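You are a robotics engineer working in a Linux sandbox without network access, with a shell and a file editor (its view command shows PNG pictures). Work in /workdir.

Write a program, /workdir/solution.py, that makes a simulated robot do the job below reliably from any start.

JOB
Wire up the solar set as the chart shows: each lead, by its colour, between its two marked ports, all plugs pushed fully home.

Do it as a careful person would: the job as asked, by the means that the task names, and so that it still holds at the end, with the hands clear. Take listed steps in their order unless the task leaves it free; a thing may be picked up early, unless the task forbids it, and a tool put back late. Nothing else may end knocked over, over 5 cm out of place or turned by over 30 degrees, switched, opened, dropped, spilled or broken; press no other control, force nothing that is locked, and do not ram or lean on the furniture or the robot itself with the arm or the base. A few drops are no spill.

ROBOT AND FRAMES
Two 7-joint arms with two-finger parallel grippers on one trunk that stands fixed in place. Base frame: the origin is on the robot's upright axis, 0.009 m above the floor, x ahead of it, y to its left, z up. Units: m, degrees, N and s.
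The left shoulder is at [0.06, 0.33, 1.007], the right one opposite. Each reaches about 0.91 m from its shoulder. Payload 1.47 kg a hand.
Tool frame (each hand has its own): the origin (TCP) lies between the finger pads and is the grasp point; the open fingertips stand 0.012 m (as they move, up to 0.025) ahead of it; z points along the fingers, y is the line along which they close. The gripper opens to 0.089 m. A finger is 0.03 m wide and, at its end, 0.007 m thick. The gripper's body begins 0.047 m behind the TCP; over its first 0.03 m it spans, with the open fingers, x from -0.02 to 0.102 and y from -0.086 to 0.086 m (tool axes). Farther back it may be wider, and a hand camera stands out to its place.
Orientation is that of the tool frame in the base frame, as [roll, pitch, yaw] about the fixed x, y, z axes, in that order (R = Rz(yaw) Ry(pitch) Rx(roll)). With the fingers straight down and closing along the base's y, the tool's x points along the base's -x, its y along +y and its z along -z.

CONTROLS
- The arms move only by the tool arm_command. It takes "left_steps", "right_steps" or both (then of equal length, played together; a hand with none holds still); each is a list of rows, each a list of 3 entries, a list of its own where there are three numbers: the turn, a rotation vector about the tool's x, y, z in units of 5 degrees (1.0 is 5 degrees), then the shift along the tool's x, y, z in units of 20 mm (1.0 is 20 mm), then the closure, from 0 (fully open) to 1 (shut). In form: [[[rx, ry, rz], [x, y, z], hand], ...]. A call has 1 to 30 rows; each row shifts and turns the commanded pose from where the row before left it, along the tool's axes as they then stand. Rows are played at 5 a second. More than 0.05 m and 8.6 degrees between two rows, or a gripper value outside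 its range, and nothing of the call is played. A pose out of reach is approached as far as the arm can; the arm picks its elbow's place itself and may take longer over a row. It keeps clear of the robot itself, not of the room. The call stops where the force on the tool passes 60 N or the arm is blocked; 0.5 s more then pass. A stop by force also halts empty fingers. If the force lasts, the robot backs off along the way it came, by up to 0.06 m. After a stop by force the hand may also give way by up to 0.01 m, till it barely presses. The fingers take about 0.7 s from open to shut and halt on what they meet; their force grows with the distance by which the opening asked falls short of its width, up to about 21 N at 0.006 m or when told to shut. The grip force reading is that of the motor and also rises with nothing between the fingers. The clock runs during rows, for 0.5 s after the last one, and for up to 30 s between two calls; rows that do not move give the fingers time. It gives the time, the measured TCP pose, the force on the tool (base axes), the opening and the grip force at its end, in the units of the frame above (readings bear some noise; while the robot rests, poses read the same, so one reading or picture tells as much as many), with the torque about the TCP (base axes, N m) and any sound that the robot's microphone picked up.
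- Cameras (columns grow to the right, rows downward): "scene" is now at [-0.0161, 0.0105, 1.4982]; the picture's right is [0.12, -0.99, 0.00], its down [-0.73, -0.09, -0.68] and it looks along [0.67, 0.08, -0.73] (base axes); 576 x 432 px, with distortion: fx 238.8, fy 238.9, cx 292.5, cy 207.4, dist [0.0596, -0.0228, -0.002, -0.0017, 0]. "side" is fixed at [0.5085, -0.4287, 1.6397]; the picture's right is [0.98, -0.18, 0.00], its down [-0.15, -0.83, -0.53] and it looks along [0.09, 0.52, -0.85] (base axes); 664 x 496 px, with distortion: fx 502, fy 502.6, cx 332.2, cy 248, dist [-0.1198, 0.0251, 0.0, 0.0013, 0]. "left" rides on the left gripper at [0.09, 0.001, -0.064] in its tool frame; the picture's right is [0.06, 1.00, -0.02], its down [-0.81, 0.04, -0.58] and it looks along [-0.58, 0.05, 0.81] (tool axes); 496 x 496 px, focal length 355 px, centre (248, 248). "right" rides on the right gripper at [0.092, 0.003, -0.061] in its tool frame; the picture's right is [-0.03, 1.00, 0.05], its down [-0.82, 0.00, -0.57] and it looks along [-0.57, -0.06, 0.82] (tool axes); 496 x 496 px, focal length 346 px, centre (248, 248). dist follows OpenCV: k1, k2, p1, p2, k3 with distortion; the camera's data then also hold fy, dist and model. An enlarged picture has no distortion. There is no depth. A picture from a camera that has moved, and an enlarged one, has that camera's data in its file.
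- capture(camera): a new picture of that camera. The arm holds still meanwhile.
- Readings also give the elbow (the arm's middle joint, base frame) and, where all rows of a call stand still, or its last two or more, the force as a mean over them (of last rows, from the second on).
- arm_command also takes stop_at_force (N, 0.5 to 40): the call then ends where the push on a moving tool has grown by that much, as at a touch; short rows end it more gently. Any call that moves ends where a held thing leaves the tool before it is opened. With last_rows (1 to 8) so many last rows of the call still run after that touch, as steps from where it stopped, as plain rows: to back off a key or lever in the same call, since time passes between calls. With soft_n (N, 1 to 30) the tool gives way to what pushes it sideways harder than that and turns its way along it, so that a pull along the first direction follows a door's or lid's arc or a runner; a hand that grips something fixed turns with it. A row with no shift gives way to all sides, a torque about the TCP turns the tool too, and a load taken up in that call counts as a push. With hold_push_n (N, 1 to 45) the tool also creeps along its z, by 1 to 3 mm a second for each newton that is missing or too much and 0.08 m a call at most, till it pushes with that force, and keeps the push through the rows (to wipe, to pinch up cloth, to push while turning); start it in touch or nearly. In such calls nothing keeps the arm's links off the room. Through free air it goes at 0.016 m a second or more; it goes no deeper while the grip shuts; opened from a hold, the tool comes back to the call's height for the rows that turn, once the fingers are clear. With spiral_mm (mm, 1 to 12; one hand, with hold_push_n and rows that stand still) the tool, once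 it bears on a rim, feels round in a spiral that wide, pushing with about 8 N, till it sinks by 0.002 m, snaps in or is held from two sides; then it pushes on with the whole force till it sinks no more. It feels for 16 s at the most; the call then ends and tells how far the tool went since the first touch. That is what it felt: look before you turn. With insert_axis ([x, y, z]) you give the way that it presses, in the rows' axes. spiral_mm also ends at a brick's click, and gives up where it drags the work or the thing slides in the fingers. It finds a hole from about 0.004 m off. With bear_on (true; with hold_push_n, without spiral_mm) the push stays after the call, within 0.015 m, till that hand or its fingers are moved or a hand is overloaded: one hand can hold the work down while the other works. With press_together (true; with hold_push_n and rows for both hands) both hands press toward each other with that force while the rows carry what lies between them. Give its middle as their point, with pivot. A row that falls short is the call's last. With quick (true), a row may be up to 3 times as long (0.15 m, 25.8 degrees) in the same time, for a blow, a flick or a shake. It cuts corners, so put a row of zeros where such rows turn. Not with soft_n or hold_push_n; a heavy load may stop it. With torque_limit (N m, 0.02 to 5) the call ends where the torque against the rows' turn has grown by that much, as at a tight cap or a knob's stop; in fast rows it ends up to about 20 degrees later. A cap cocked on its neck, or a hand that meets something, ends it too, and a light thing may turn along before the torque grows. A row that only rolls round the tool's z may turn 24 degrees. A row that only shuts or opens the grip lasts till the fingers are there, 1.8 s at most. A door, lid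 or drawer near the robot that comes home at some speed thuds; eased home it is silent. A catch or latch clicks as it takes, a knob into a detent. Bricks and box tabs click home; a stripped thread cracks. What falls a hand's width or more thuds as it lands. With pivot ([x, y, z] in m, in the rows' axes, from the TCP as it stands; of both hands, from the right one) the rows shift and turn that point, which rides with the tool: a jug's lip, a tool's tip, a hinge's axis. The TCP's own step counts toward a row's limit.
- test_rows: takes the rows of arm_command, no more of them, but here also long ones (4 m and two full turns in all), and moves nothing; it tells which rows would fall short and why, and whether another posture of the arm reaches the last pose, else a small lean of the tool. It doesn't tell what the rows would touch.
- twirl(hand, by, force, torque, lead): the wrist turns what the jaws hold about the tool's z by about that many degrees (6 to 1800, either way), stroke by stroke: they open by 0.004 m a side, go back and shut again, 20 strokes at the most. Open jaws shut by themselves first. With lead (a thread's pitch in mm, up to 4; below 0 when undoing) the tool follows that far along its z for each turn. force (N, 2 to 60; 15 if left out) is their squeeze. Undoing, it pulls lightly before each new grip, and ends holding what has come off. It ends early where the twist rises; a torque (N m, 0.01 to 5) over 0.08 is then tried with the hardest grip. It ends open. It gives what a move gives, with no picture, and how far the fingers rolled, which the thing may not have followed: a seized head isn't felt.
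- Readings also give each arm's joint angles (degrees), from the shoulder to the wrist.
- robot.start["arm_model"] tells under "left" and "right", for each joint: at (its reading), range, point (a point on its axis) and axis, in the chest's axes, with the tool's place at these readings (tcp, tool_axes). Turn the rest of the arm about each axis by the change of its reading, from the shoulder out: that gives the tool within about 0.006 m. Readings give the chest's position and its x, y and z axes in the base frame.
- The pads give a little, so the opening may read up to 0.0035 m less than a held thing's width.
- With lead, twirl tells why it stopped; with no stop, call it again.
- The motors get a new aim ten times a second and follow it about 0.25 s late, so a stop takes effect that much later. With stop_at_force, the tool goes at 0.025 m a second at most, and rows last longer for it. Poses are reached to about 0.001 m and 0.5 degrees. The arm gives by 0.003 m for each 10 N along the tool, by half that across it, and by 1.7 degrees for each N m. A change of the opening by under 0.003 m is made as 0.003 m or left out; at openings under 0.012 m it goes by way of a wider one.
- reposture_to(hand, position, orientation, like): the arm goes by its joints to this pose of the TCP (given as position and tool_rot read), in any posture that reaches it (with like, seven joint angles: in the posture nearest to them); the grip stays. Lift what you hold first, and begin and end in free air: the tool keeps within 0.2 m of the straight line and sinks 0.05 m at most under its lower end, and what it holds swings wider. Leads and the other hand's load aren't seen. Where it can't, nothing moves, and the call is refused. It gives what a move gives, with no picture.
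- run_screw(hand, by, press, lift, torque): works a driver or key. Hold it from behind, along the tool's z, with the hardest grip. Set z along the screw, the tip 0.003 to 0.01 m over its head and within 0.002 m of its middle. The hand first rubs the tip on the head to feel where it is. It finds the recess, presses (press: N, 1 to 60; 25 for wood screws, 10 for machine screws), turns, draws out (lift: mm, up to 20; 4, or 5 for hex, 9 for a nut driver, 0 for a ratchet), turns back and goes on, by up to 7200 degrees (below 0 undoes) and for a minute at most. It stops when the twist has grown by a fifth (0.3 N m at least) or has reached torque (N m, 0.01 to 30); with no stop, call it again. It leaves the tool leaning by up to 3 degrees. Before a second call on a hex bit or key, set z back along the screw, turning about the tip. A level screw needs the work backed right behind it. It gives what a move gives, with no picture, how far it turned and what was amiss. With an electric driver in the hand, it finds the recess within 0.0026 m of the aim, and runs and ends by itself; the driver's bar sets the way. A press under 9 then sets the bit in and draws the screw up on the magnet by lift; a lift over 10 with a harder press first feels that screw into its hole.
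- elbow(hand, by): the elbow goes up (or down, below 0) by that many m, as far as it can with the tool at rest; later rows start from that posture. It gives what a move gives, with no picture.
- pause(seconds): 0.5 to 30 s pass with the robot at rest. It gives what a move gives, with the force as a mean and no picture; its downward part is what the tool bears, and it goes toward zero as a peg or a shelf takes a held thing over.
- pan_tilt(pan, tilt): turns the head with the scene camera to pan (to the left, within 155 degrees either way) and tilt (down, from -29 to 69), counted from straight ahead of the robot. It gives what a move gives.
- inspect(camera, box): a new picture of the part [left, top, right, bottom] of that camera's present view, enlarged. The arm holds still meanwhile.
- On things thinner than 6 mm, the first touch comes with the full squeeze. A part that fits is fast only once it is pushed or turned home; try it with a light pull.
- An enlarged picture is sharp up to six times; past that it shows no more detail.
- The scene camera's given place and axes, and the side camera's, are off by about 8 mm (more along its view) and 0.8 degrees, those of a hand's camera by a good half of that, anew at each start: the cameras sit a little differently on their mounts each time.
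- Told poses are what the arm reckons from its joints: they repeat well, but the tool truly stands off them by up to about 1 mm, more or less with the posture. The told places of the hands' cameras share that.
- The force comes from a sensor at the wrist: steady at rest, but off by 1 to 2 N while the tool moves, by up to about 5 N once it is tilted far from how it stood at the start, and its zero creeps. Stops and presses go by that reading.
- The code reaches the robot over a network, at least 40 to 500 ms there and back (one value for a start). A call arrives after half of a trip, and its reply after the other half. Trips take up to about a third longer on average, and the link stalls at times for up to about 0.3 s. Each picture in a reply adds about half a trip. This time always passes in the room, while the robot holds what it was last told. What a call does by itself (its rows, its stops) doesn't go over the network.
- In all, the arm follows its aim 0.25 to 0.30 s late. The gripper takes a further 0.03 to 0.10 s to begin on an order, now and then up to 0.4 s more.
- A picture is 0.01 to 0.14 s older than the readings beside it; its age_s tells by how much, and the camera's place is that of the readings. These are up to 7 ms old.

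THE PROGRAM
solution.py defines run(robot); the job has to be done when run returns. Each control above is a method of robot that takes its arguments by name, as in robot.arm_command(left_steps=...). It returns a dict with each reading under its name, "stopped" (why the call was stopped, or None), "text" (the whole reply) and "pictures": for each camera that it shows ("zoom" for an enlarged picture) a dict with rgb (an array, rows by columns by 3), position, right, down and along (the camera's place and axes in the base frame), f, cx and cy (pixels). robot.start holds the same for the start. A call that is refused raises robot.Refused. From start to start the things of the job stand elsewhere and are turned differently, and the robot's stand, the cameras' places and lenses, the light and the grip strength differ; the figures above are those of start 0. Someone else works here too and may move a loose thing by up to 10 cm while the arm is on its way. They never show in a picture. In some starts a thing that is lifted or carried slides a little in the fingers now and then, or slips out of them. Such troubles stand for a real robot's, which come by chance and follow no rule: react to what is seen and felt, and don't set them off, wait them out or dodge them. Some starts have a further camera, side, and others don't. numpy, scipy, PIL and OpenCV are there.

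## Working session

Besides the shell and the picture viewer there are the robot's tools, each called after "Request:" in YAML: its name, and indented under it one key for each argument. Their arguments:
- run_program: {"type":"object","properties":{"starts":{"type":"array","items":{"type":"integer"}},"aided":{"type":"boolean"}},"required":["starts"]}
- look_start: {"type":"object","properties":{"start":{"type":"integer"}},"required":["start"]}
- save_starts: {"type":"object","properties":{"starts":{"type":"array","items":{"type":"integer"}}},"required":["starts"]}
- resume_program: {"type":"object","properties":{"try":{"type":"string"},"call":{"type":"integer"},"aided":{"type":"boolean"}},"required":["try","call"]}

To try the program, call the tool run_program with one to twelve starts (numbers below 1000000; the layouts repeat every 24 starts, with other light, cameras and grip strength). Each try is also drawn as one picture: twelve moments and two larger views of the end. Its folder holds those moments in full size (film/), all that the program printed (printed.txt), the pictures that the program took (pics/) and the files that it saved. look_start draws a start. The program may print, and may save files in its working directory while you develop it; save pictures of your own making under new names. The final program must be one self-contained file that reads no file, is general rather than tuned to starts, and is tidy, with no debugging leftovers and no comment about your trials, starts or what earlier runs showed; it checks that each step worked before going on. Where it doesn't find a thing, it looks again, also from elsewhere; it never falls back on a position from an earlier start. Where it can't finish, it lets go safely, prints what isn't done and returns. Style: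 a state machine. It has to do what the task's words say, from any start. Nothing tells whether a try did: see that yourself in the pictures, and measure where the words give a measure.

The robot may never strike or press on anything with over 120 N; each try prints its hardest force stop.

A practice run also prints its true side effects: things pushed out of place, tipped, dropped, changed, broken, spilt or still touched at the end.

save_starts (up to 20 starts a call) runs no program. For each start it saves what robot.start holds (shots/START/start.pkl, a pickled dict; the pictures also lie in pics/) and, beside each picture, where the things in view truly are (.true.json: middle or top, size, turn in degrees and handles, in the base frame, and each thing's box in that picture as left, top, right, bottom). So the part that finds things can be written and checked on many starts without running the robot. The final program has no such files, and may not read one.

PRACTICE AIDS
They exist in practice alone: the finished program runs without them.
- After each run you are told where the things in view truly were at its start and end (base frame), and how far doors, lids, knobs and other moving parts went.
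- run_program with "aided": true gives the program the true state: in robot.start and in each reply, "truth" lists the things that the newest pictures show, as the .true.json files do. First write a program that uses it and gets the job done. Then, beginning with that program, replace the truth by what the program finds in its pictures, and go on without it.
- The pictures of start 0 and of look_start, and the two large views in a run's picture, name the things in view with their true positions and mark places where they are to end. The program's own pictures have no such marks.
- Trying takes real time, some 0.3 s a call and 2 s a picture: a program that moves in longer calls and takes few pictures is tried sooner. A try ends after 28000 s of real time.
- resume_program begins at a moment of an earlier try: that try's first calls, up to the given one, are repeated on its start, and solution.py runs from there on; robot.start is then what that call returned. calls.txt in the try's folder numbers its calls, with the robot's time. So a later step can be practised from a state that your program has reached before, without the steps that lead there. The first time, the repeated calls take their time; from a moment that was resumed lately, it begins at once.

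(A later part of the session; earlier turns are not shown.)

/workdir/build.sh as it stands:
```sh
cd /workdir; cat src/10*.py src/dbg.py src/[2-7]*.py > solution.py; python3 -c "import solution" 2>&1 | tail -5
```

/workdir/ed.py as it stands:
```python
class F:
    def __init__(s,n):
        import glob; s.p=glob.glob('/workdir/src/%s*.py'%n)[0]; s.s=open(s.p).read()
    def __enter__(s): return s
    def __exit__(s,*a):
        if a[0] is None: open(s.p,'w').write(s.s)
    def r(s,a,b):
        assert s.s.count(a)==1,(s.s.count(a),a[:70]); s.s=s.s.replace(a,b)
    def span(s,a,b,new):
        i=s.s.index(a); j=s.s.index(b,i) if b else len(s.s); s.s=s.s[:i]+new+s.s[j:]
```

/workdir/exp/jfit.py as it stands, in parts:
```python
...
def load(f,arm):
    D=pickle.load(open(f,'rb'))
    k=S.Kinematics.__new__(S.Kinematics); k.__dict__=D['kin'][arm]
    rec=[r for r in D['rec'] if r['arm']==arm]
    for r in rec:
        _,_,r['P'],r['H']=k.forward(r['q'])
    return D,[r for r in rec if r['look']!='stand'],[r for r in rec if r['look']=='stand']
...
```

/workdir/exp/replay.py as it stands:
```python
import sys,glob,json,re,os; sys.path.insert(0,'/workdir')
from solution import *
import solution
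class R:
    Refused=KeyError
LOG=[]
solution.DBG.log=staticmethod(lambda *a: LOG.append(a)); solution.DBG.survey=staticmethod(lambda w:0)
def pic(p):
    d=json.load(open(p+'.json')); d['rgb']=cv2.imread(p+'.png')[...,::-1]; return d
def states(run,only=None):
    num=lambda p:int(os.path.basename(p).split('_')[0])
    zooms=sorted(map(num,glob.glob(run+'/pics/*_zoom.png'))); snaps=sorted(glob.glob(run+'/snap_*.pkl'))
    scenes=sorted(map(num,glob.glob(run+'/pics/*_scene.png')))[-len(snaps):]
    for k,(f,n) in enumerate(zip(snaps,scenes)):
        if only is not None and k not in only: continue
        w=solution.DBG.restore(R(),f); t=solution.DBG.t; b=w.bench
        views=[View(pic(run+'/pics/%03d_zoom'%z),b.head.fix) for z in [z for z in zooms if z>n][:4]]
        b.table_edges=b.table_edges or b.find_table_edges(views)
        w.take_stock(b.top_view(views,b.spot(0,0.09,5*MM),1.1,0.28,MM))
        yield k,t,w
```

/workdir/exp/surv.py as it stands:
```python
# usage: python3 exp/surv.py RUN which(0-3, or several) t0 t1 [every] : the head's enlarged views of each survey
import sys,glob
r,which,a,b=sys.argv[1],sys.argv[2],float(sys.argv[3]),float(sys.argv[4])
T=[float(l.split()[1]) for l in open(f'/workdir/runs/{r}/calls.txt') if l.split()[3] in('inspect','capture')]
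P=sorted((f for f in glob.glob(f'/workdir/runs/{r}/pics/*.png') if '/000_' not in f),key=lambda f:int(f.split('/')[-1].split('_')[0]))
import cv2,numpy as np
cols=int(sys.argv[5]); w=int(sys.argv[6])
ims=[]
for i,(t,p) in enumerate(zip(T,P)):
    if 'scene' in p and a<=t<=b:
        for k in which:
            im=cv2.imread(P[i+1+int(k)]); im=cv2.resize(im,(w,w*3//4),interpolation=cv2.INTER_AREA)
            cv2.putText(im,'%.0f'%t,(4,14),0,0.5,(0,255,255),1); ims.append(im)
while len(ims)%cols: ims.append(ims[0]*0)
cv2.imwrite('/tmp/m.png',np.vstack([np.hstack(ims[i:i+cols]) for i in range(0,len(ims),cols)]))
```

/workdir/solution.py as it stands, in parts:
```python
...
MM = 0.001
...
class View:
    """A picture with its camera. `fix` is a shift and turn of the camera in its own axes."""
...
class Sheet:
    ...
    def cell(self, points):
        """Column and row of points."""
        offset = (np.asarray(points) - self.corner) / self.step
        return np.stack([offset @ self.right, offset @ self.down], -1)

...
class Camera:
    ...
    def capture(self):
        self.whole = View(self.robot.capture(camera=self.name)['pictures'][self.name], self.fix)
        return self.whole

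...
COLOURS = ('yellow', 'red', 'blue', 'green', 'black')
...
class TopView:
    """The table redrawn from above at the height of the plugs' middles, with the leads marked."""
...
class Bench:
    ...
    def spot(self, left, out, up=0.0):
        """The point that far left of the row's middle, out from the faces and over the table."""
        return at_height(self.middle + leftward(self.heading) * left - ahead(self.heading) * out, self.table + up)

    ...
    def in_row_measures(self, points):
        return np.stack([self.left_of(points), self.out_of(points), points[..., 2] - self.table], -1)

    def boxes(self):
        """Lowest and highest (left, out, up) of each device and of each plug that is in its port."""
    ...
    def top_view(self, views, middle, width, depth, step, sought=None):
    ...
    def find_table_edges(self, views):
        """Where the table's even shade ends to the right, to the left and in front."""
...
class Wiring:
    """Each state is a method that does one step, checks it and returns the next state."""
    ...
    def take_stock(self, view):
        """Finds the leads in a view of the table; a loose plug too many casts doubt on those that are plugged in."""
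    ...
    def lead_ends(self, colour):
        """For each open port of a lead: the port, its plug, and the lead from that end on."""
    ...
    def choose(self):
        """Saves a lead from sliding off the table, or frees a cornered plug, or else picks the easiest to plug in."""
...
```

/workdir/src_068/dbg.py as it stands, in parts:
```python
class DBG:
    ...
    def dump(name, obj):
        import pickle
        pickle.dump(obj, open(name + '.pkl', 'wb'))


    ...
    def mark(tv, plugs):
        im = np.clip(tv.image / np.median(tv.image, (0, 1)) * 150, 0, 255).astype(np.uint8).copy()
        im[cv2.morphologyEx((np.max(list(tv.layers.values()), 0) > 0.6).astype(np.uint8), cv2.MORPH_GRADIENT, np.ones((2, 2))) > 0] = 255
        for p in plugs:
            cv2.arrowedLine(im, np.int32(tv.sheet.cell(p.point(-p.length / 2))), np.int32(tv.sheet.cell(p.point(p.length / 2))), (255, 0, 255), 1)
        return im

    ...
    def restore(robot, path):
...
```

View /tmp/m.png

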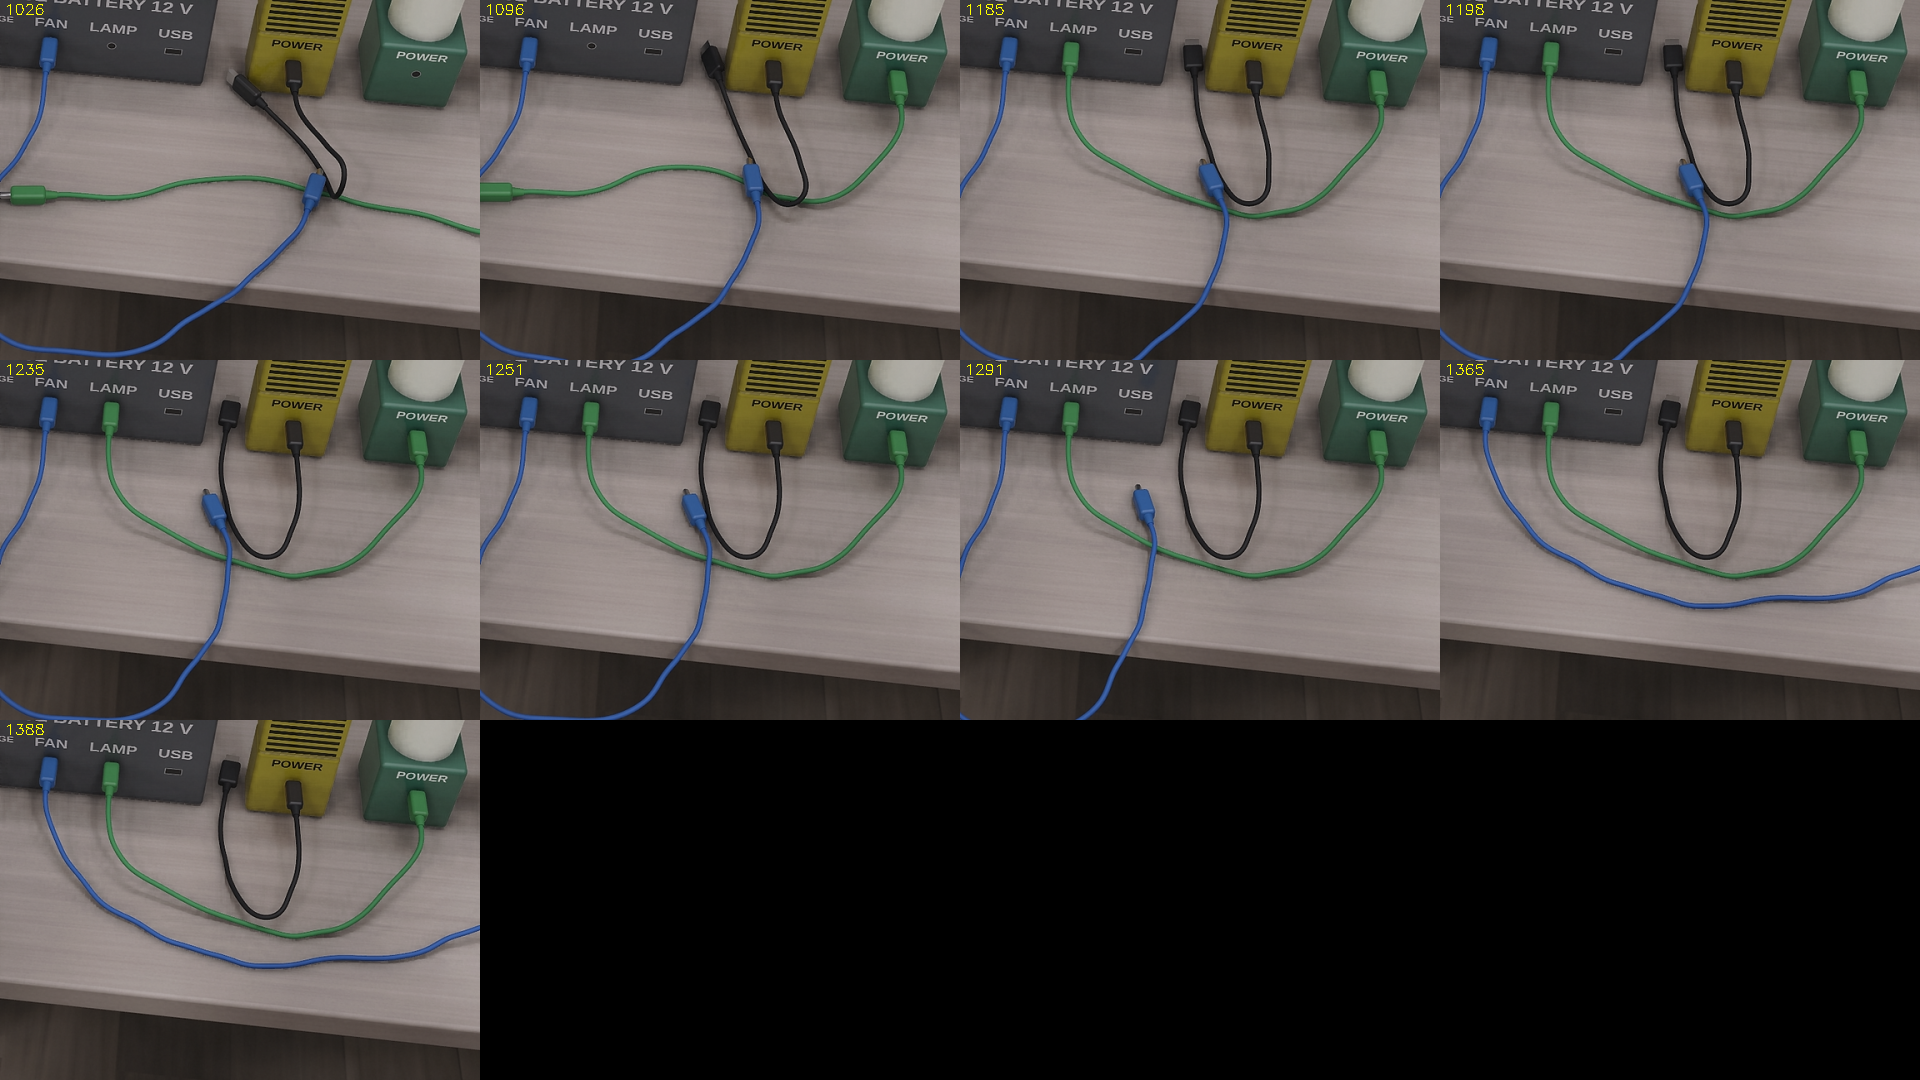

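```bash
cd /workdir; python3 exp/surv.py 068_start172 2 1000 1400 4 480 2>&1 | tail -3; sed -n 45,170p src/40_leads.py; sed -n 195,245p src/40_leads.py
```

```text
    plain = (vivid < 0.5) & ~grown(opened(vivid > 0.8, MM / step), 3.5 * MM / step)     # clear of the other leads
    grey = image.mean(-1) + 2
    sharp = grey < 0.62 * cv2.dilate(np.minimum(grey, ground.mean(-1) * 1.2), disc(MM / step + 2))
    dark = (brightness < 0.4 + 0.12 * step / MM) | closed(sharp, 1.5 * MM / step) & (brightness < 0.54)
    core = opened(dark & plain | (brightness < 0.42) & (vivid < 0.3) & black_expected, MM / step)
    rim = ndimage.binary_propagation(core, mask=core | sharp & (brightness < 0.62) & plain)
    glossy = opened(closed(rim, 9 * MM / step) & (grey < 0.82 * ground.mean(-1)) & (vivid < 0.5), 4.5 * MM / step)
    matt = np.clip((0.68 - brightness) / 0.16, 0, 1) * (1 - vivid) * (grown(core, 4 * MM / step) | rim)
    glints = ndimage.binary_fill_holes(matt > 0.5) & closed(matt > 0.5, 3 * MM / step) & (matt < 0.5)
    black = np.maximum(matt, glossy | glints)
    parts, count = ndimage.label(grown(black > 0.5, 6 * MM / step))
    areas = ndimage.sum(black, parts, range(count + 1)) * (step / MM) ** 2
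    layers['black'] = black * (areas > (100 if black_expected else 220))[parts]
    cover = np.max(list(layers.values()), 0)        # a plug goes on under a cord that lies on it
    return {colour: np.maximum(layer, cover * closed(layer > 0.5, 3 * MM / step)).astype(np.float32)
            for colour, layer in layers.items()}


def other_colours(colour):
    return [other for other in COLOURS if other != colour]


def grid(alongs, lefts):
    return np.stack(np.meshgrid(alongs, lefts), -1).reshape(-1, 2) * MM


def falling_edge(profile, places):
    """Where a profile falls most steeply."""
    fall = -np.gradient(profile)
    near = (np.abs(places - places[fall.argmax()]) < 1.0 * MM) & (fall >= 0.5 * fall.max())
    return float(np.average(places[near], weights=fall[near])) if fall.max() > 0 else float(places.mean())


def held_shoulder(view, colour, width, guess, heading, most_ahead):
    """The middle of the body's front of a plug between the fingers, and by how many degrees it sits askew."""
    sheet = Sheet(guess + UP * 2 * MM, ahead(heading), leftward(heading), 30 * MM, 38 * MM, 0.15 * MM)
    along, aside = (sheet.points - guess) @ ahead(heading), (sheet.points - guess) @ leftward(heading)
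    light = np.log(cv2.GaussianBlur(sheet.draw([view])[0], (0, 0), 2) + 5)
    if colour == 'black':
        ink = -light.mean(-1)
    else:
        ink = light @ np.cos(np.radians(np.mean(HUES[colour]) - np.array([0, 120, 240])))
    fall = -np.array(np.gradient(ink)[::-1])
    fall /= np.sqrt(np.hypot(*fall) + 1e-3)
    fall[:, np.abs(aside) > width / 2 + 4 * MM] *= 0.5      # edges out there are mostly those of the fingers
    corner, fits = 2.2 * MM, []
    for skew, flat in itertools.product(range(-24, 25, 2), width / 2 - corner - np.array([0, 0.5, 1]) * MM):
        outline = [(0, left) for left in np.linspace(-flat, flat, 9)]
        outline += [(side * angle, side * flat) for side in (1, -1) for angle in (20, 40, 60, 80)]
        score = 0
        for angle, left in outline:
            outward = ahead(skew + angle)[:2]
            offset = (leftward(skew) * left - ahead(skew) * corner)[:2] + outward * corner
            score = score + np.roll(np.tensordot(outward, fall, 1), -np.int32(np.round(offset / sheet.step)), (1, 0))
        swing = BODY_LENGTH / 2 * ahead(skew)[1]      # only a plug that sits askew can have its front far to one side
        possible = (along < most_ahead) & (np.abs(aside - swing) < abs(swing) + 5 * MM) & (np.abs(aside) < 11 * MM)
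        fits.append((*peaks(np.where(possible, score, -np.inf), 9, -np.inf, 1)[0], skew))
    _, col, row, skew = max(fits)
    return at_height(sheet.point(col, row), guess[2]), skew


class TopView:
    """The table redrawn from above at the height of the plugs' middles, with the leads marked."""

    def __init__(self, sheet, views, bare, sought):
        self.sheet, self.eye = sheet, views[0].origin
        image, seen = sheet.draw(views)
        self.image = cv2.GaussianBlur(image, (0, 0), 0.7)
        self.visible = seen & bare
        layers = lead_layers(self.image, self.ground(), sheet.step, sought == 'black')
        self.layers = {colour: layer * self.visible for colour, layer in layers.items()}
        self.hanging = np.zeros(sheet.shape, np.float32)     # where a cord is known to be off the table
        self.loops = np.zeros(sheet.shape, np.float32)       # numbers the insides of the short leads that are done

    def ground(self):
        """The colour that each pixel would have without the leads."""
        usual = np.median(self.image[self.visible] if self.visible.any() else self.image[0], 0)
        skip = max(int(3 * MM / self.sheet.step), 1)
        coarse = np.where(self.visible[..., None], self.image, usual)[::skip, ::skip]
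        coarse = cv2.copyMakeBorder(np.uint8(coarse), 12, 12, 12, 12, cv2.BORDER_REFLECT)
        return cv2.resize(cv2.medianBlur(coarse, 23)[12:-12, 12:-12].astype(np.float32), self.sheet.shape[::-1])

    def smear(self, point, direction, height):
        """How much wider a thing of this height looks in that direction, seen at a slant."""
        sight = point - self.eye
        return 0.7 * height * np.abs(direction @ sight / sight[2])

    def plugs(self, colour):
        """The loose plugs of one colour, the surest first."""
        layer, step = self.layers[colour], self.sheet.step
        solid = cv2.GaussianBlur(layer, (0, 0), 4.5 * MM / step)
        found = [self.plug_at(colour, self.sheet.point(col, row))
                 for _, col, row in peaks(solid, int(12 * MM / step), 0.55, 12)]
        plugs = []
        for plug in sorted(found, key=lambda plug: -plug.score):
            if plug.score > 0.62 and all(level_distance(plug.middle, other.middle) > 0.012 for other in plugs):
                plugs.append(self.sharpened(plug))
        return plugs

    def plug_at(self, colour, point):
        """The best fit near a point of a plug's outline: a body, bare around, with a boot behind."""
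        plug = Plug(colour, point, 0.0)
        spare = 1.5 if colour == 'black' else 0
        for turns, shifts in ((np.arange(0, 360, 15), grid(range(-8, 9, 2), (-2, 0, 2))),
                              (np.arange(-12, 13, 3), grid((-1, 0, 1), (-1, 0, 1)))):
            middle, heading, plug.score = plug.middle, plug.heading, -9
            for angle in heading + turns:
                frame = np.array([ahead(angle), leftward(angle)])
                long, wide = self.smear(point, frame, 10) / 2
                parts = [(1.0, grid(np.linspace(-10 - long, 10 + long, 6), (-4 - wide, 0, 4 + wide))),
                         (-0.5, grid(range(-10, 11, 4), (-9 - wide - spare, 9 + wide + spare))),
                         (-0.4, grid((16.5 + long, 19 + long, 24 + long), (-4, 0, 4))),
                         (-0.2, grid((-17 - long, -21 - long), (-6.5 - wide, 6.5 + wide))),
                         (0.35, grid((-16 - long, -19 - long, -22, -25, -28), (0,)))]
                middles = middle + shifts @ frame
                scores = sum(weight * self.sheet.read(self.layers[colour], middles[:, None] + spots @ frame).mean(1)
                             for weight, spots in parts) - 0.35
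                if scores.max() > plug.score:
                    plug.middle, plug.heading, plug.score = middles[scores.argmax()], wrap(angle), float(scores.max())
        return plug

    def ink(self, colour):
        return -np.log(self.image.mean(-1) + 5) if colour == 'black' else self.layers[colour]

    def body_end(self, plug, way, least, most):
        """How far ahead of (way 1) or behind (way -1) the plug's middle its body ends."""
        front = self.body_end(plug, 1, 22.5 * MM - rear, 31 * MM - rear)
        plug.middle = plug.point((front - rear) / 2)
        plug.length = float(np.clip(front + rear - self.smear(plug.middle, ahead(plug.heading), 9 * MM), 0.024, 0.030))
        return plug

    def cord(self, colour, *ends):
        """Points along one lead from end to end; the first end, or both, may be given."""
        parts, count = ndimage.label(opened(self.layers[colour] > 0.5, MM / self.sheet.step))
        in_the_open = opened(self.visible, 0.02 / self.sheet.step)      # not just a shadow between two devices
        areas = ndimage.sum(in_the_open, parts, range(count + 1)) * self.sheet.step ** 2
        points = self.sheet.points[(parts > 0) & (areas[parts] > 50 * MM ** 2)]
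        if len(points) < 50:
            return np.zeros((0, 3))
        cells = np.unique(np.round(points / 0.008), axis=0, return_inverse=True)[1].ravel()
        points = np.stack([np.bincount(cells, column) / np.bincount(cells) for column in points.T], 1)
        gaps = np.linalg.norm(points[:, None] - points, axis=-1)
        pieces = csgraph.connected_components(gaps < 0.15, directed=False)[1]
        keep = pieces == np.bincount(pieces).argmax()
        points, gaps = points[keep], gaps[keep][:, keep]
        ways, steps = csgraph.dijkstra(gaps * (1 + gaps / 0.04), directed=False, return_predecessors=True)
        given = [np.linalg.norm(points - end, axis=1).argmin() for end in ends]
        first = given[0] if given else ways.max(1).argmax()
        path = given[1:] or [ways[first].argmax()]
        while path[-1] != first:
            path.append(steps[first, path[-1]])
        line = points[path[::-1]]
        run = np.append(0, np.cumsum(np.linalg.norm(np.diff(line, axis=0), axis=1)))
        even = np.stack([np.interp(np.arange(0, run[-1], CORD_STEP), run, column) for column in line.T], 1)
        return ndimage.gaussian_filter1d(even, 1.2, axis=0, mode='nearest')

    def hanging_cord(self, colour, sockets, plugs):
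        """Points along a lead from the first of the sockets that it hangs from; redraws it where it truly is."""
        line = self.cord(colour, sockets[0])
        run = np.arange(len(line)) * CORD_STEP
        rise = np.interp(np.minimum(run, run[::-1]) if len(sockets) == 2 else run, (0, 0.05, 0.15), (0.032, 0.025, 0))
        line = line + (self.eye - line) * (rise / (self.eye[2] - line[:, 2]))[:, None]
        self.layers[colour] = np.max([self.sheet.stroke(np.vstack([sockets[0], line, *sockets[1:]]), 3 * MM)] + [
            self.sheet.stroke(plug.point(np.array([-8 * MM, 8 * MM])), plug.width) for plug in plugs], 0)
        for point in line[rise > 5 * MM]:
            self.hanging = np.maximum(self.hanging, self.sheet.stroke([point, point], 0.04))
        if len(sockets) == 2 and level_distance(*sockets) < SHORT_SPAN:
            behind = np.array(sockets) - self.sheet.down * 0.04
            outline = self.sheet.cell(np.vstack([behind[0], sockets[0], line, sockets[1], behind[1]]))
            cv2.fillPoly(self.loops, [np.int32(outline)], 1.0 + COLOURS.index(colour))
        return line

    def parted(self, a, b):
        """Whether the loop of a short lead hangs between two points."""
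        return bool(np.ptp(self.sheet.read(self.loops, [a, b])) > 0.5)
```

View /tmp/m.png

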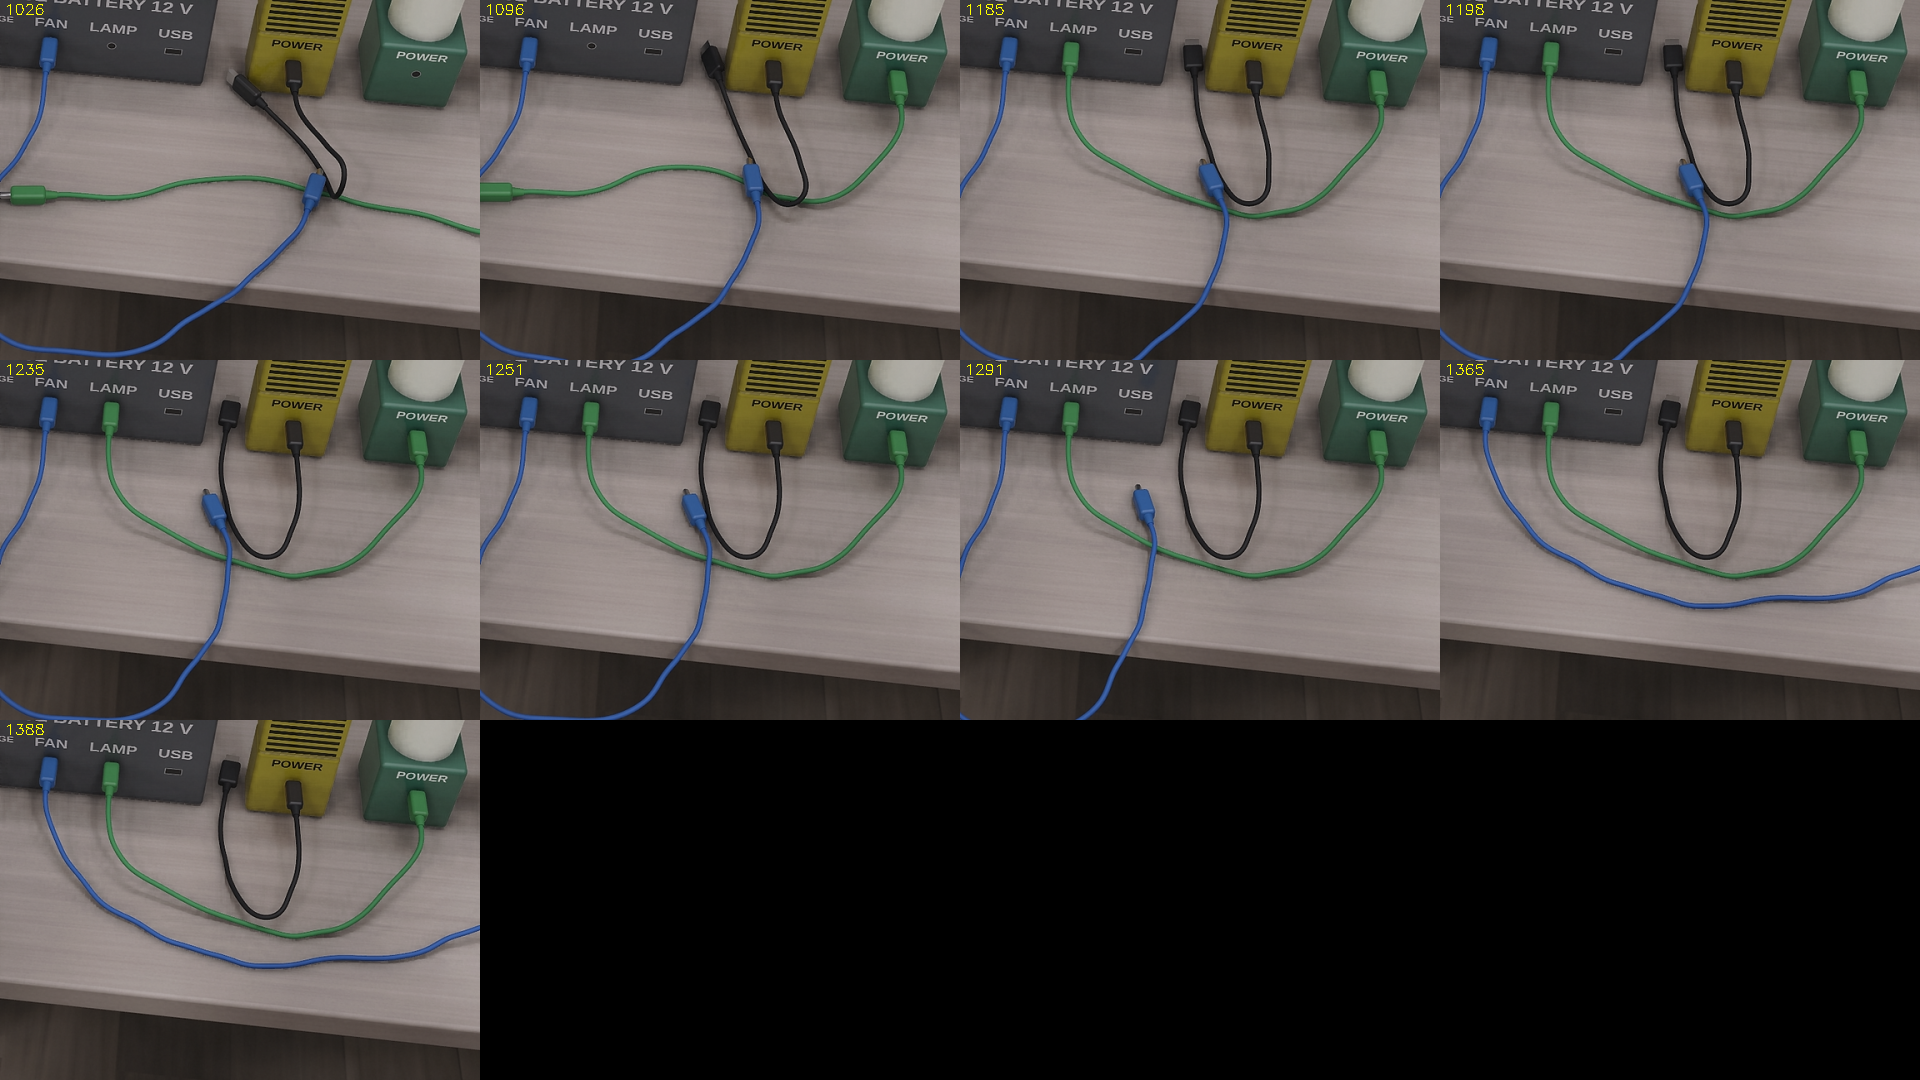

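```bash
cd /workdir && sh build.sh && cat >> solution.py <<'E'


def run(robot):
    Wiring.choose = lambda self: None
    Wiring(robot).run()
E
sed -n 1,6p runs/068_start172/calls.txt; sed -n 1015,1022p runs/068_start172/calls.txt; grep -n "def top_view" -A28 src/50_bench.py; grep -n "def table_margin" -A8 src/50_bench.py; grep -n "def update_row" -A28 src/50_bench.py
```

```text
1 3.6 s reposture_to
2 7.3 s reposture_to
3 7.5 s capture
4 7.8 s inspect
5 8.1 s inspect
6 8.3 s inspect
1015 1357.7 s pause
1016 1357.9 s inspect
1017 1360.8 s arm_command
1018 1364.9 s reposture_to
1019 1365.0 s capture
1020 1365.3 s inspect
1021 1365.5 s inspect
1022 1365.8 s inspect
87:    def top_view(self, views, middle, width, depth, step, sought=None):
88-        sheet = Sheet(middle, -leftward(self.heading), -ahead(self.heading), width, depth, step)
89-        eye, blind = views[0].origin, np.zeros(sheet.shape, np.uint8)
90-        for low, high in self.obstacles[self.obstacles[:, 1, 2] > middle[2] - self.table + 0.02]:
91-            high[2] = min(high[2], eye[2] - self.table - 0.02)
92-            corners = np.array([self.spot(*corner) for corner in itertools.product(*zip(low, high + MM))])
93-            shadow = eye + (corners - eye) * (middle[2] - eye[2]) / (corners[:, 2:] - eye[2])
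94-            cv2.fillConvexPoly(blind, cv2.convexHull(np.int32(sheet.cell(shadow))), 1)
95-        return TopView(sheet, views, (blind == 0) & (self.table_margin(sheet.points) > 0), sought)
96-
97-    def survey(self):
98-        """The whole table in front of the devices, as the head sees it with the arms out of the way."""
99-        for arm in self.arms:
100-            self.park(arm)
101-        self.head.capture()
102-        views = [self.head.enlarge_about(self.spot(left, 0.1), 0.17) for left in (0.39, 0.13, -0.13, -0.39)]
103-        self.table_edges = self.table_edges or self.find_table_edges(views)
104-        return self.top_view(views, self.spot(0, 0.09, 5 * MM), 1.1, 0.28, MM)
105-
106-    def survey_by_hand(self, left):
107-        """One stretch of the table, as a hand's camera sees it from above."""
108-        middle = self.spot(left, 0.08)
109-        arm = min(self.arms, key=lambda arm: level_distance(arm.kinematics.shoulder, middle))
110-        self.hover(arm, middle, tool_axes(self.heading, 15), 0.42)
111-        views = [arm.camera.enlarge_about(self.spot(left + side, 0.08), 0.14) for side in (0.13, -0.13)]
112-        return self.top_view(views, self.spot(0, 0.09, 5 * MM), 1.1, 0.28, MM)
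113-
114-    def find_table_edges(self, views):
115-        """Where the table's even shade ends to the right, to the left and in front."""
81:    def table_margin(self, points):
82-        """How far points lie inside the table's edges."""
83-        right, left, _ = self.table_edges
84-        lefts = self.left_of(points)
85-        return np.minimum(np.minimum(lefts - right, left - lefts), self.front_margin(points))
86-
87-    def top_view(self, views, middle, width, depth, step, sought=None):
88-        sheet = Sheet(middle, -leftward(self.heading), -ahead(self.heading), width, depth, step)
89-        eye, blind = views[0].origin, np.zeros(sheet.shape, np.uint8)
354:    def update_row(self):
355-        """Brings the head's camera, and the ports that only it has seen, in line with the hands."""
356-        measured = [port for port in self.ports if port.as_seen_by]
357-        for port in measured:
358-            port.point = np.mean(list(port.as_seen_by.values()), 0)
359-        likely_fix = np.array([8 * MM, 8 * MM, 14 * MM, 0.014, 0.014, 0.014])
360-        self.head.fix = least_squares(lambda fix: np.concatenate(
361-            [sight_miss(*port.sighting, port.point, fix) / MM for port in measured] + [fix / likely_fix]),
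362-            np.zeros(6), x_scale=MM).x
363-        height = np.median([port.point[2] for port in measured])
364-        for port in self.ports:
365-            if not port.as_seen_by:
366-                view, pixel = port.sighting
367-                port.point = view.correct(self.head.fix).on_plane(pixel, UP * height)
368-        self.middle, self.heading = fit_row([port.point for port in self.ports])
369-        self.table = np.median(self.touches or [height - PORT_RISE])
370-        self.obstacles = self.boxes()
```

Request:
resume_program:
  try: "068_start172"
  call: 1

```text
start 172: the program crashed; ended at 4 s after 0 calls; force stops 0; side effects: none; picture: runs/069_start172/film.png
truly, at the start (base frame, m): yellow lead middle [0.651, 0.195, 0.743]; yellow plug middle [0.68, 0.335, 0.746], turned 4.0 degrees; yellow plug middle [0.626, 0.051, 0.746], turned 174.0 degrees; red lead middle [0.677, 0.036, 0.743]; red plug middle [0.676, 0.18, 0.746], turned 14.0 degrees; red plug middle [0.651, -0.105, 0.746], turned 156.0 degrees; blue lead middle [0.526, 0.01, 0.743]; blue plug middle [0.59, 0.262, 0.746], turned -66.0 degrees; blue plug middle [0.524, -0.254, 0.746], turned -135.0 degrees; green lead middle [0.561, -0.24, 0.743]; green plug middle [0.563, -0.041, 0.746], turned 1.0 degrees; green plug middle [0.528, -0.437, 0.746], turned 176.0 degrees; black lead middle [0.625, -0.333, 0.743]; black plug middle [0.674, -0.191, 0.745], turned -17.0 degrees; black plug middle [0.578, -0.473, 0.745], turned 172.0 degrees
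truly, at the end (base frame, m): yellow lead middle [0.651, 0.195, 0.743]; yellow plug middle [0.68, 0.335, 0.746], turned 4.0 degrees; yellow plug middle [0.626, 0.051, 0.746], turned 174.0 degrees; red lead middle [0.677, 0.036, 0.743]; red plug middle [0.676, 0.18, 0.746], turned 14.0 degrees; red plug middle [0.651, -0.105, 0.746], turned 156.0 degrees; blue lead middle [0.526, 0.01, 0.743]; blue plug middle [0.59, 0.262, 0.746], turned -66.0 degrees; blue plug middle [0.524, -0.254, 0.746], turned -135.0 degrees; green lead middle [0.561, -0.24, 0.743]; green plug middle [0.563, -0.041, 0.746], turned 1.0 degrees; green plug middle [0.528, -0.437, 0.746], turned 176.0 degrees; black lead middle [0.625, -0.333, 0.743]; black plug middle [0.674, -0.191, 0.745], turned -17.0 degrees; black plug middle [0.578, -0.473, 0.745], turned 172.0 degrees
Traceback (most recent call last):
  File "solution.py", line 2677, in run
    Wiring(robot).run()
    ~~~~~~^^^^^^^
  File "solution.py", line 1844, in __init__
    self.bench = Bench(robot)
                 ~~~~~^^^^^^^
  File "solution.py", line 1208, in __init__
    self.head = Camera(robot, 'scene')
                ~~~~~~^^^^^^^^^^^^^^^^
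  File "solution.py", line 351, in __init__
    self.whole = View(robot.start['pictures'][name])
                      ~~~~~~~~~~~~~~~~~~~~~~~^^^^^^
KeyError: 'scene'
```

```bash
cd /workdir && sh build.sh && cat >> solution.py <<'E'


def run(robot):
    for c in ('scene', 'left', 'right'):
        robot.start['pictures'][c] = robot.capture(camera=c)['pictures'][c]
    Wiring.choose = lambda self: None
    Wiring(robot).run()
E
```

```text
(no output)
```

Request:
resume_program:
  try: "068_start172"
  call: 1

```text
start 172: the program ran to its end; ended at 168 s after 162 calls; force stops 0; side effects: none; picture: runs/070_start172/film.png
truly, at the start (base frame, m): yellow lead middle [0.651, 0.195, 0.743]; yellow plug middle [0.68, 0.335, 0.746], turned 4.0 degrees; yellow plug middle [0.626, 0.051, 0.746], turned 174.0 degrees; red lead middle [0.677, 0.036, 0.743]; red plug middle [0.676, 0.18, 0.746], turned 14.0 degrees; red plug middle [0.651, -0.105, 0.746], turned 156.0 degrees; blue lead middle [0.526, 0.01, 0.743]; blue plug middle [0.59, 0.262, 0.746], turned -66.0 degrees; blue plug middle [0.524, -0.254, 0.746], turned -135.0 degrees; green lead middle [0.561, -0.24, 0.743]; green plug middle [0.563, -0.041, 0.746], turned 1.0 degrees; green plug middle [0.528, -0.437, 0.746], turned 176.0 degrees; black lead middle [0.625, -0.333, 0.743]; black plug middle [0.674, -0.191, 0.745], turned -17.0 degrees; black plug middle [0.578, -0.473, 0.745], turned 172.0 degrees
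truly, at the end (base frame, m): yellow lead middle [0.651, 0.195, 0.743]; yellow plug middle [0.68, 0.335, 0.746], turned 4.0 degrees; yellow plug middle [0.626, 0.051, 0.746], turned 174.0 degrees; red lead middle [0.677, 0.036, 0.743]; red plug middle [0.676, 0.18, 0.746], turned 14.0 degrees; red plug middle [0.651, -0.105, 0.746], turned 156.0 degrees; blue lead middle [0.526, 0.01, 0.743]; blue plug middle [0.59, 0.262, 0.746], turned -66.0 degrees; blue plug middle [0.524, -0.254, 0.746], turned -135.0 degrees; green lead middle [0.561, -0.24, 0.743]; green plug middle [0.563, -0.041, 0.746], turned 1.0 degrees; green plug middle [0.528, -0.437, 0.746], turned 176.0 degrees; black lead middle [0.625, -0.333, 0.743]; black plug middle [0.674, -0.191, 0.745], turned -17.0 degrees; black plug middle [0.578, -0.473, 0.745], turned 172.0 degrees
```

```bash
cd /workdir && sh build.sh && cat > exp/r172.py <<'E'
import sys; sys.path.insert(0,'/workdir/exp')
from replay import *
run='/workdir/runs/068_start172'
num=lambda p:int(os.path.basename(p).split('_')[0])
zooms=sorted(map(num,glob.glob(run+'/pics/*_zoom.png')))
scenes=sorted(map(num,glob.glob(run+'/pics/*_scene.png')))
ims=[]
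for n in (scenes[-18],scenes[-11],scenes[-5]):
    w=solution.DBG.restore(R(),glob.glob('/workdir/runs/070_start172/snap*')[0]); b=w.bench
    for p in b.ports: p.filled = p.kind!='usb_a'; p.plug_length=0.027; p.plugged_by=b.arms[0]
    b.obstacles=b.boxes()
    views=[View(pic(run+'/pics/%03d_zoom'%z),b.head.fix) for z in [z for z in zooms if z>n][:4]]
    b.table_edges=b.table_edges or b.find_table_edges(views)
    tv=b.top_view(views,b.spot(0,0.09,5*MM),1.1,0.28,MM)
    a=solution.DBG.mark(tv,[]); a[~tv.visible]//=2
    w.take_stock(tv); w.to_check=[]
    c=w.cords['black']; print(n,len(c),b.in_row_measures(c[::8]).round(3).tolist(),w.loose['black'])
    LOG.clear(); print(w.choose().__name__,[l for l in LOG if l[0]=='choose'])
    e=w.errand
    if e and e.drag: print('     hold',b.in_row_measures(e.hold).round(3),'to',b.in_row_measures(e.hold+e.drag[0]).round(3),e.drag[1])
    ims.append(np.hstack([a[:,550:850],solution.DBG.mark(tv,w.loose['black'])[:,550:850]]))
cv2.imwrite('/tmp/m.png',np.hstack(ims)[...,::-1])
E
python3 exp/r172.py 2>&1 | tail -20; cp final_068.py solution.py
```

```text
646 23 [[-0.169, 0.043, 0.037], [-0.186, 0.07, 0.031], [-0.206, 0.095, 0.022]] [Plug(colour='black', middle=array([0.73799895, 0.03421353, 0.74581434]), heading=np.float64(176.62745828626413), score=0.7074192762374878, width=np.float64(0.020980316270970127), length=0.024)]
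look_again [('choose', [])]
877 28 [[-0.17, 0.043, 0.037], [-0.179, 0.073, 0.031], [-0.191, 0.103, 0.022], [-0.177, 0.124, 0.012]] [Plug(colour='black', middle=array([ 0.70725398, -0.22375292,  0.74581434]), heading=np.float64(3.4882993065407146), score=0.9035639762878418, width=np.float64(0.014719646482678268), length=0.024)]
look_again [('choose', [])]
1070 19 [[-0.17, 0.043, 0.037], [-0.154, 0.064, 0.031], [-0.12, 0.071, 0.022]] [Plug(colour='black', middle=array([ 0.7156385 , -0.22184267,  0.74581434]), heading=np.float64(-15.384542624070239), score=0.8707090616226196, width=np.float64(0.01627623197148357), length=0.024)]
look_again [('choose', [])]
```

View /tmp/m.png

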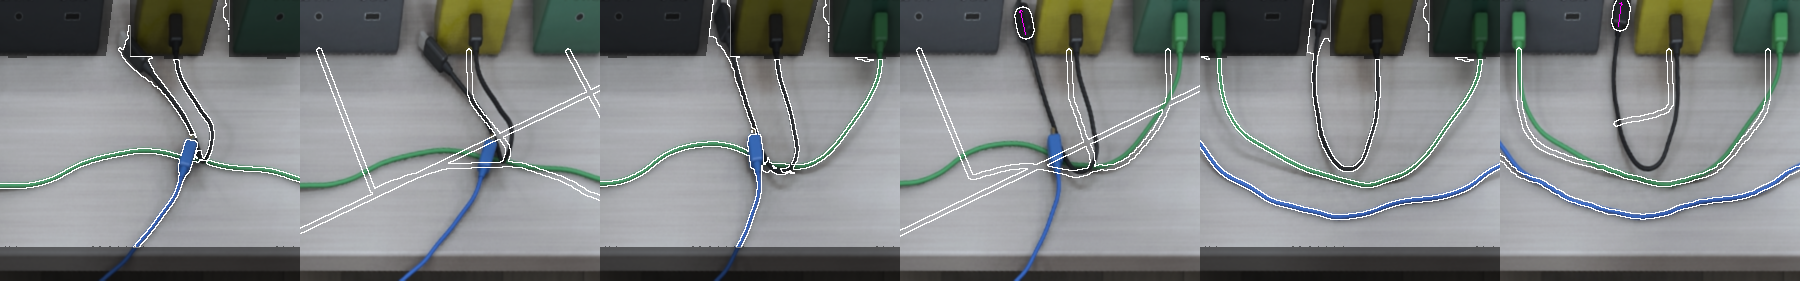

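```bash
cd /workdir && cp solution.py /tmp/keep.py && python3 - <<'E'
from ed import F
with F('40') as f:
    f.r("""        ways, steps = csgraph.dijkstra(gaps * (1 + gaps / 0.04), directed=False, return_predecessors=True)""",
"""        links = (gaps < 0.014) | (csgraph.minimum_spanning_tree(gaps).toarray() > 0)    # no short cut across a bight
        ways, steps = csgraph.dijkstra(links * gaps * (1 + gaps / 0.04), directed=False, return_predecessors=True)""")
E
sh build.sh && mkdir -p /tmp/dbg && cp solution.py /tmp/dbg/solution.py && cp final_068.py solution.py
sed "s#sys.path.insert(0,'/workdir')#sys.path.insert(0,'/tmp/dbg')#" exp/replay.py > /tmp/dbg/replay.py
sed "s#/workdir/exp#/tmp/dbg#" exp/r172.py > /tmp/dbg/r172.py
cat > /tmp/dbg/cmp.py <<'E'
import sys; sys.path.insert(0,'/tmp/dbg')
from replay import *
import inspect,textwrap,pickle
new=TopView.cord
src=textwrap.dedent(inspect.getsource(new)).replace('links * gaps','gaps'); ns=dict(vars(solution)); exec(src,ns); old=ns['cord']
OUT=[]; N=[0]; tag=['']
def both(self,colour,*ends):
    a,b=old(self,colour,*ends),new(self,colour,*ends); N[0]+=1
    if len(a) and len(b):
        d=np.linalg.norm(a[:,None]-b,axis=-1); h=max(d.min(0).max(),d.min(1).max())
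        if h>0.015:
            im=np.clip(self.image/np.median(self.image,(0,1))*150,0,255).astype(np.uint8).copy()
            for l,c in ((a,(255,0,255)),(b,(0,255,255))):
                q=np.int32(self.sheet.cell(l)); cv2.polylines(im,[q],False,c,1); cv2.circle(im,tuple(map(int,q[-1])),4,c,1)
            x=int(np.clip(self.sheet.cell(np.vstack([a,b]))[:,0].mean()-165,0,770)); im=im[:,x:x+330].copy()
            cv2.putText(im,tag[0]+colour,(3,272),0,0.45,(255,255,0),1); OUT.append((tag[0],colour,h,im))
    return b
TopView.cord=both
for run in sys.argv[2:]:
    n=len(glob.glob(run+'/snap_*.pkl')); tag[0]=run[-3:]+' '
    for k,t,w in states(run,range(0,n,2)):
        for c in COLOURS: w.lead_ends(c)
print(N,len(OUT)); pickle.dump(OUT,open(sys.argv[1],'wb'))
E
cd /tmp/dbg && python3 r172.py 2>&1 | cut -c1-420 | tail; cp /tmp/m.png /tmp/m172.png
(timeout 540 python3 cmp.py a.pkl /workdir/runs/063_* 2>&1 | tail -3) & (timeout 540 python3 cmp.py b.pkl /workdir/runs/058_* 2>&1 | tail -3); wait
python3 - <<'E'
import pickle,numpy as np,cv2,collections
O=pickle.load(open('/tmp/dbg/a.pkl','rb'))+pickle.load(open('/tmp/dbg/b.pkl','rb'))
seen=collections.Counter(); ims=[]
for t,c,h,im in O:
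    seen[t,c]+=1
    if seen[t,c]in(1,4): ims.append(im)
print(len(O),len(ims)); ims=ims[:36]
while len(ims)%6: ims.append(ims[0]*0)
cv2.imwrite('/tmp/m.png',np.vstack([np.hstack(ims[i:i+6]) for i in range(0,len(ims),6)])[...,::-1])
E
```

```text
646 33 [[-0.169, 0.043, 0.037], [-0.185, 0.07, 0.031], [-0.165, 0.063, 0.022], [-0.139, 0.029, 0.012], [-0.127, -0.01, 0.005]] [Plug(colour='black', middle=array([0.73799895, 0.03421353, 0.74581434]), heading=np.float64(176.62745828626413), score=0.7074192762374878, width=np.float64(0.020980316270970127), length=0.024)]
look_again [('choose', [])]
877 46 [[-0.17, 0.043, 0.037], [-0.179, 0.073, 0.031], [-0.168, 0.088, 0.022], [-0.144, 0.062, 0.012], [-0.133, 0.018, 0.005], [-0.117, -0.018, 0.005]] [Plug(colour='black', middle=array([ 0.70725398, -0.22375292,  0.74581434]), heading=np.float64(3.4882993065407146), score=0.9035639762878418, width=np.float64(0.014719646482678268), length=0.024)]
drag_lead [('choose', [('black', 'USB', 'r', 'bla', -1.1), ('black', 'USB', 'r', 'bla', -0.9), ('black', 'USB', 'r', 'bla', -0.3)])]
     hold [-0.142  0.051  0.01 ] to [-0.142  0.095  0.01 ] 0.0
1070 61 [[-0.17, 0.043, 0.037], [-0.172, 0.074, 0.031], [-0.166, 0.103, 0.022], [-0.147, 0.123, 0.012], [-0.123, 0.09, 0.005], [-0.116, 0.051, 0.005], [-0.115, 0.011, 0.005], [-0.124, -0.027, 0.005]] [Plug(colour='black', middle=array([ 0.7156385 , -0.22184267,  0.74581434]), heading=np.float64(-15.384542624070239), score=0.8707090616226196, width=np.float64(0.01627623197148357), length=0.024)]
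drag_lead [('choose', [('black', 'USB', 'r', 'bla', -2.2), ('black', 'USB', 'r', 'bla', -2.2), ('black', 'USB', 'r', 'bla', -2.2)])]
     hold [-0.115  0.046  0.005] to [-0.115  0.135  0.005] 0.0
[704] 44
[795] 62
106 35
```

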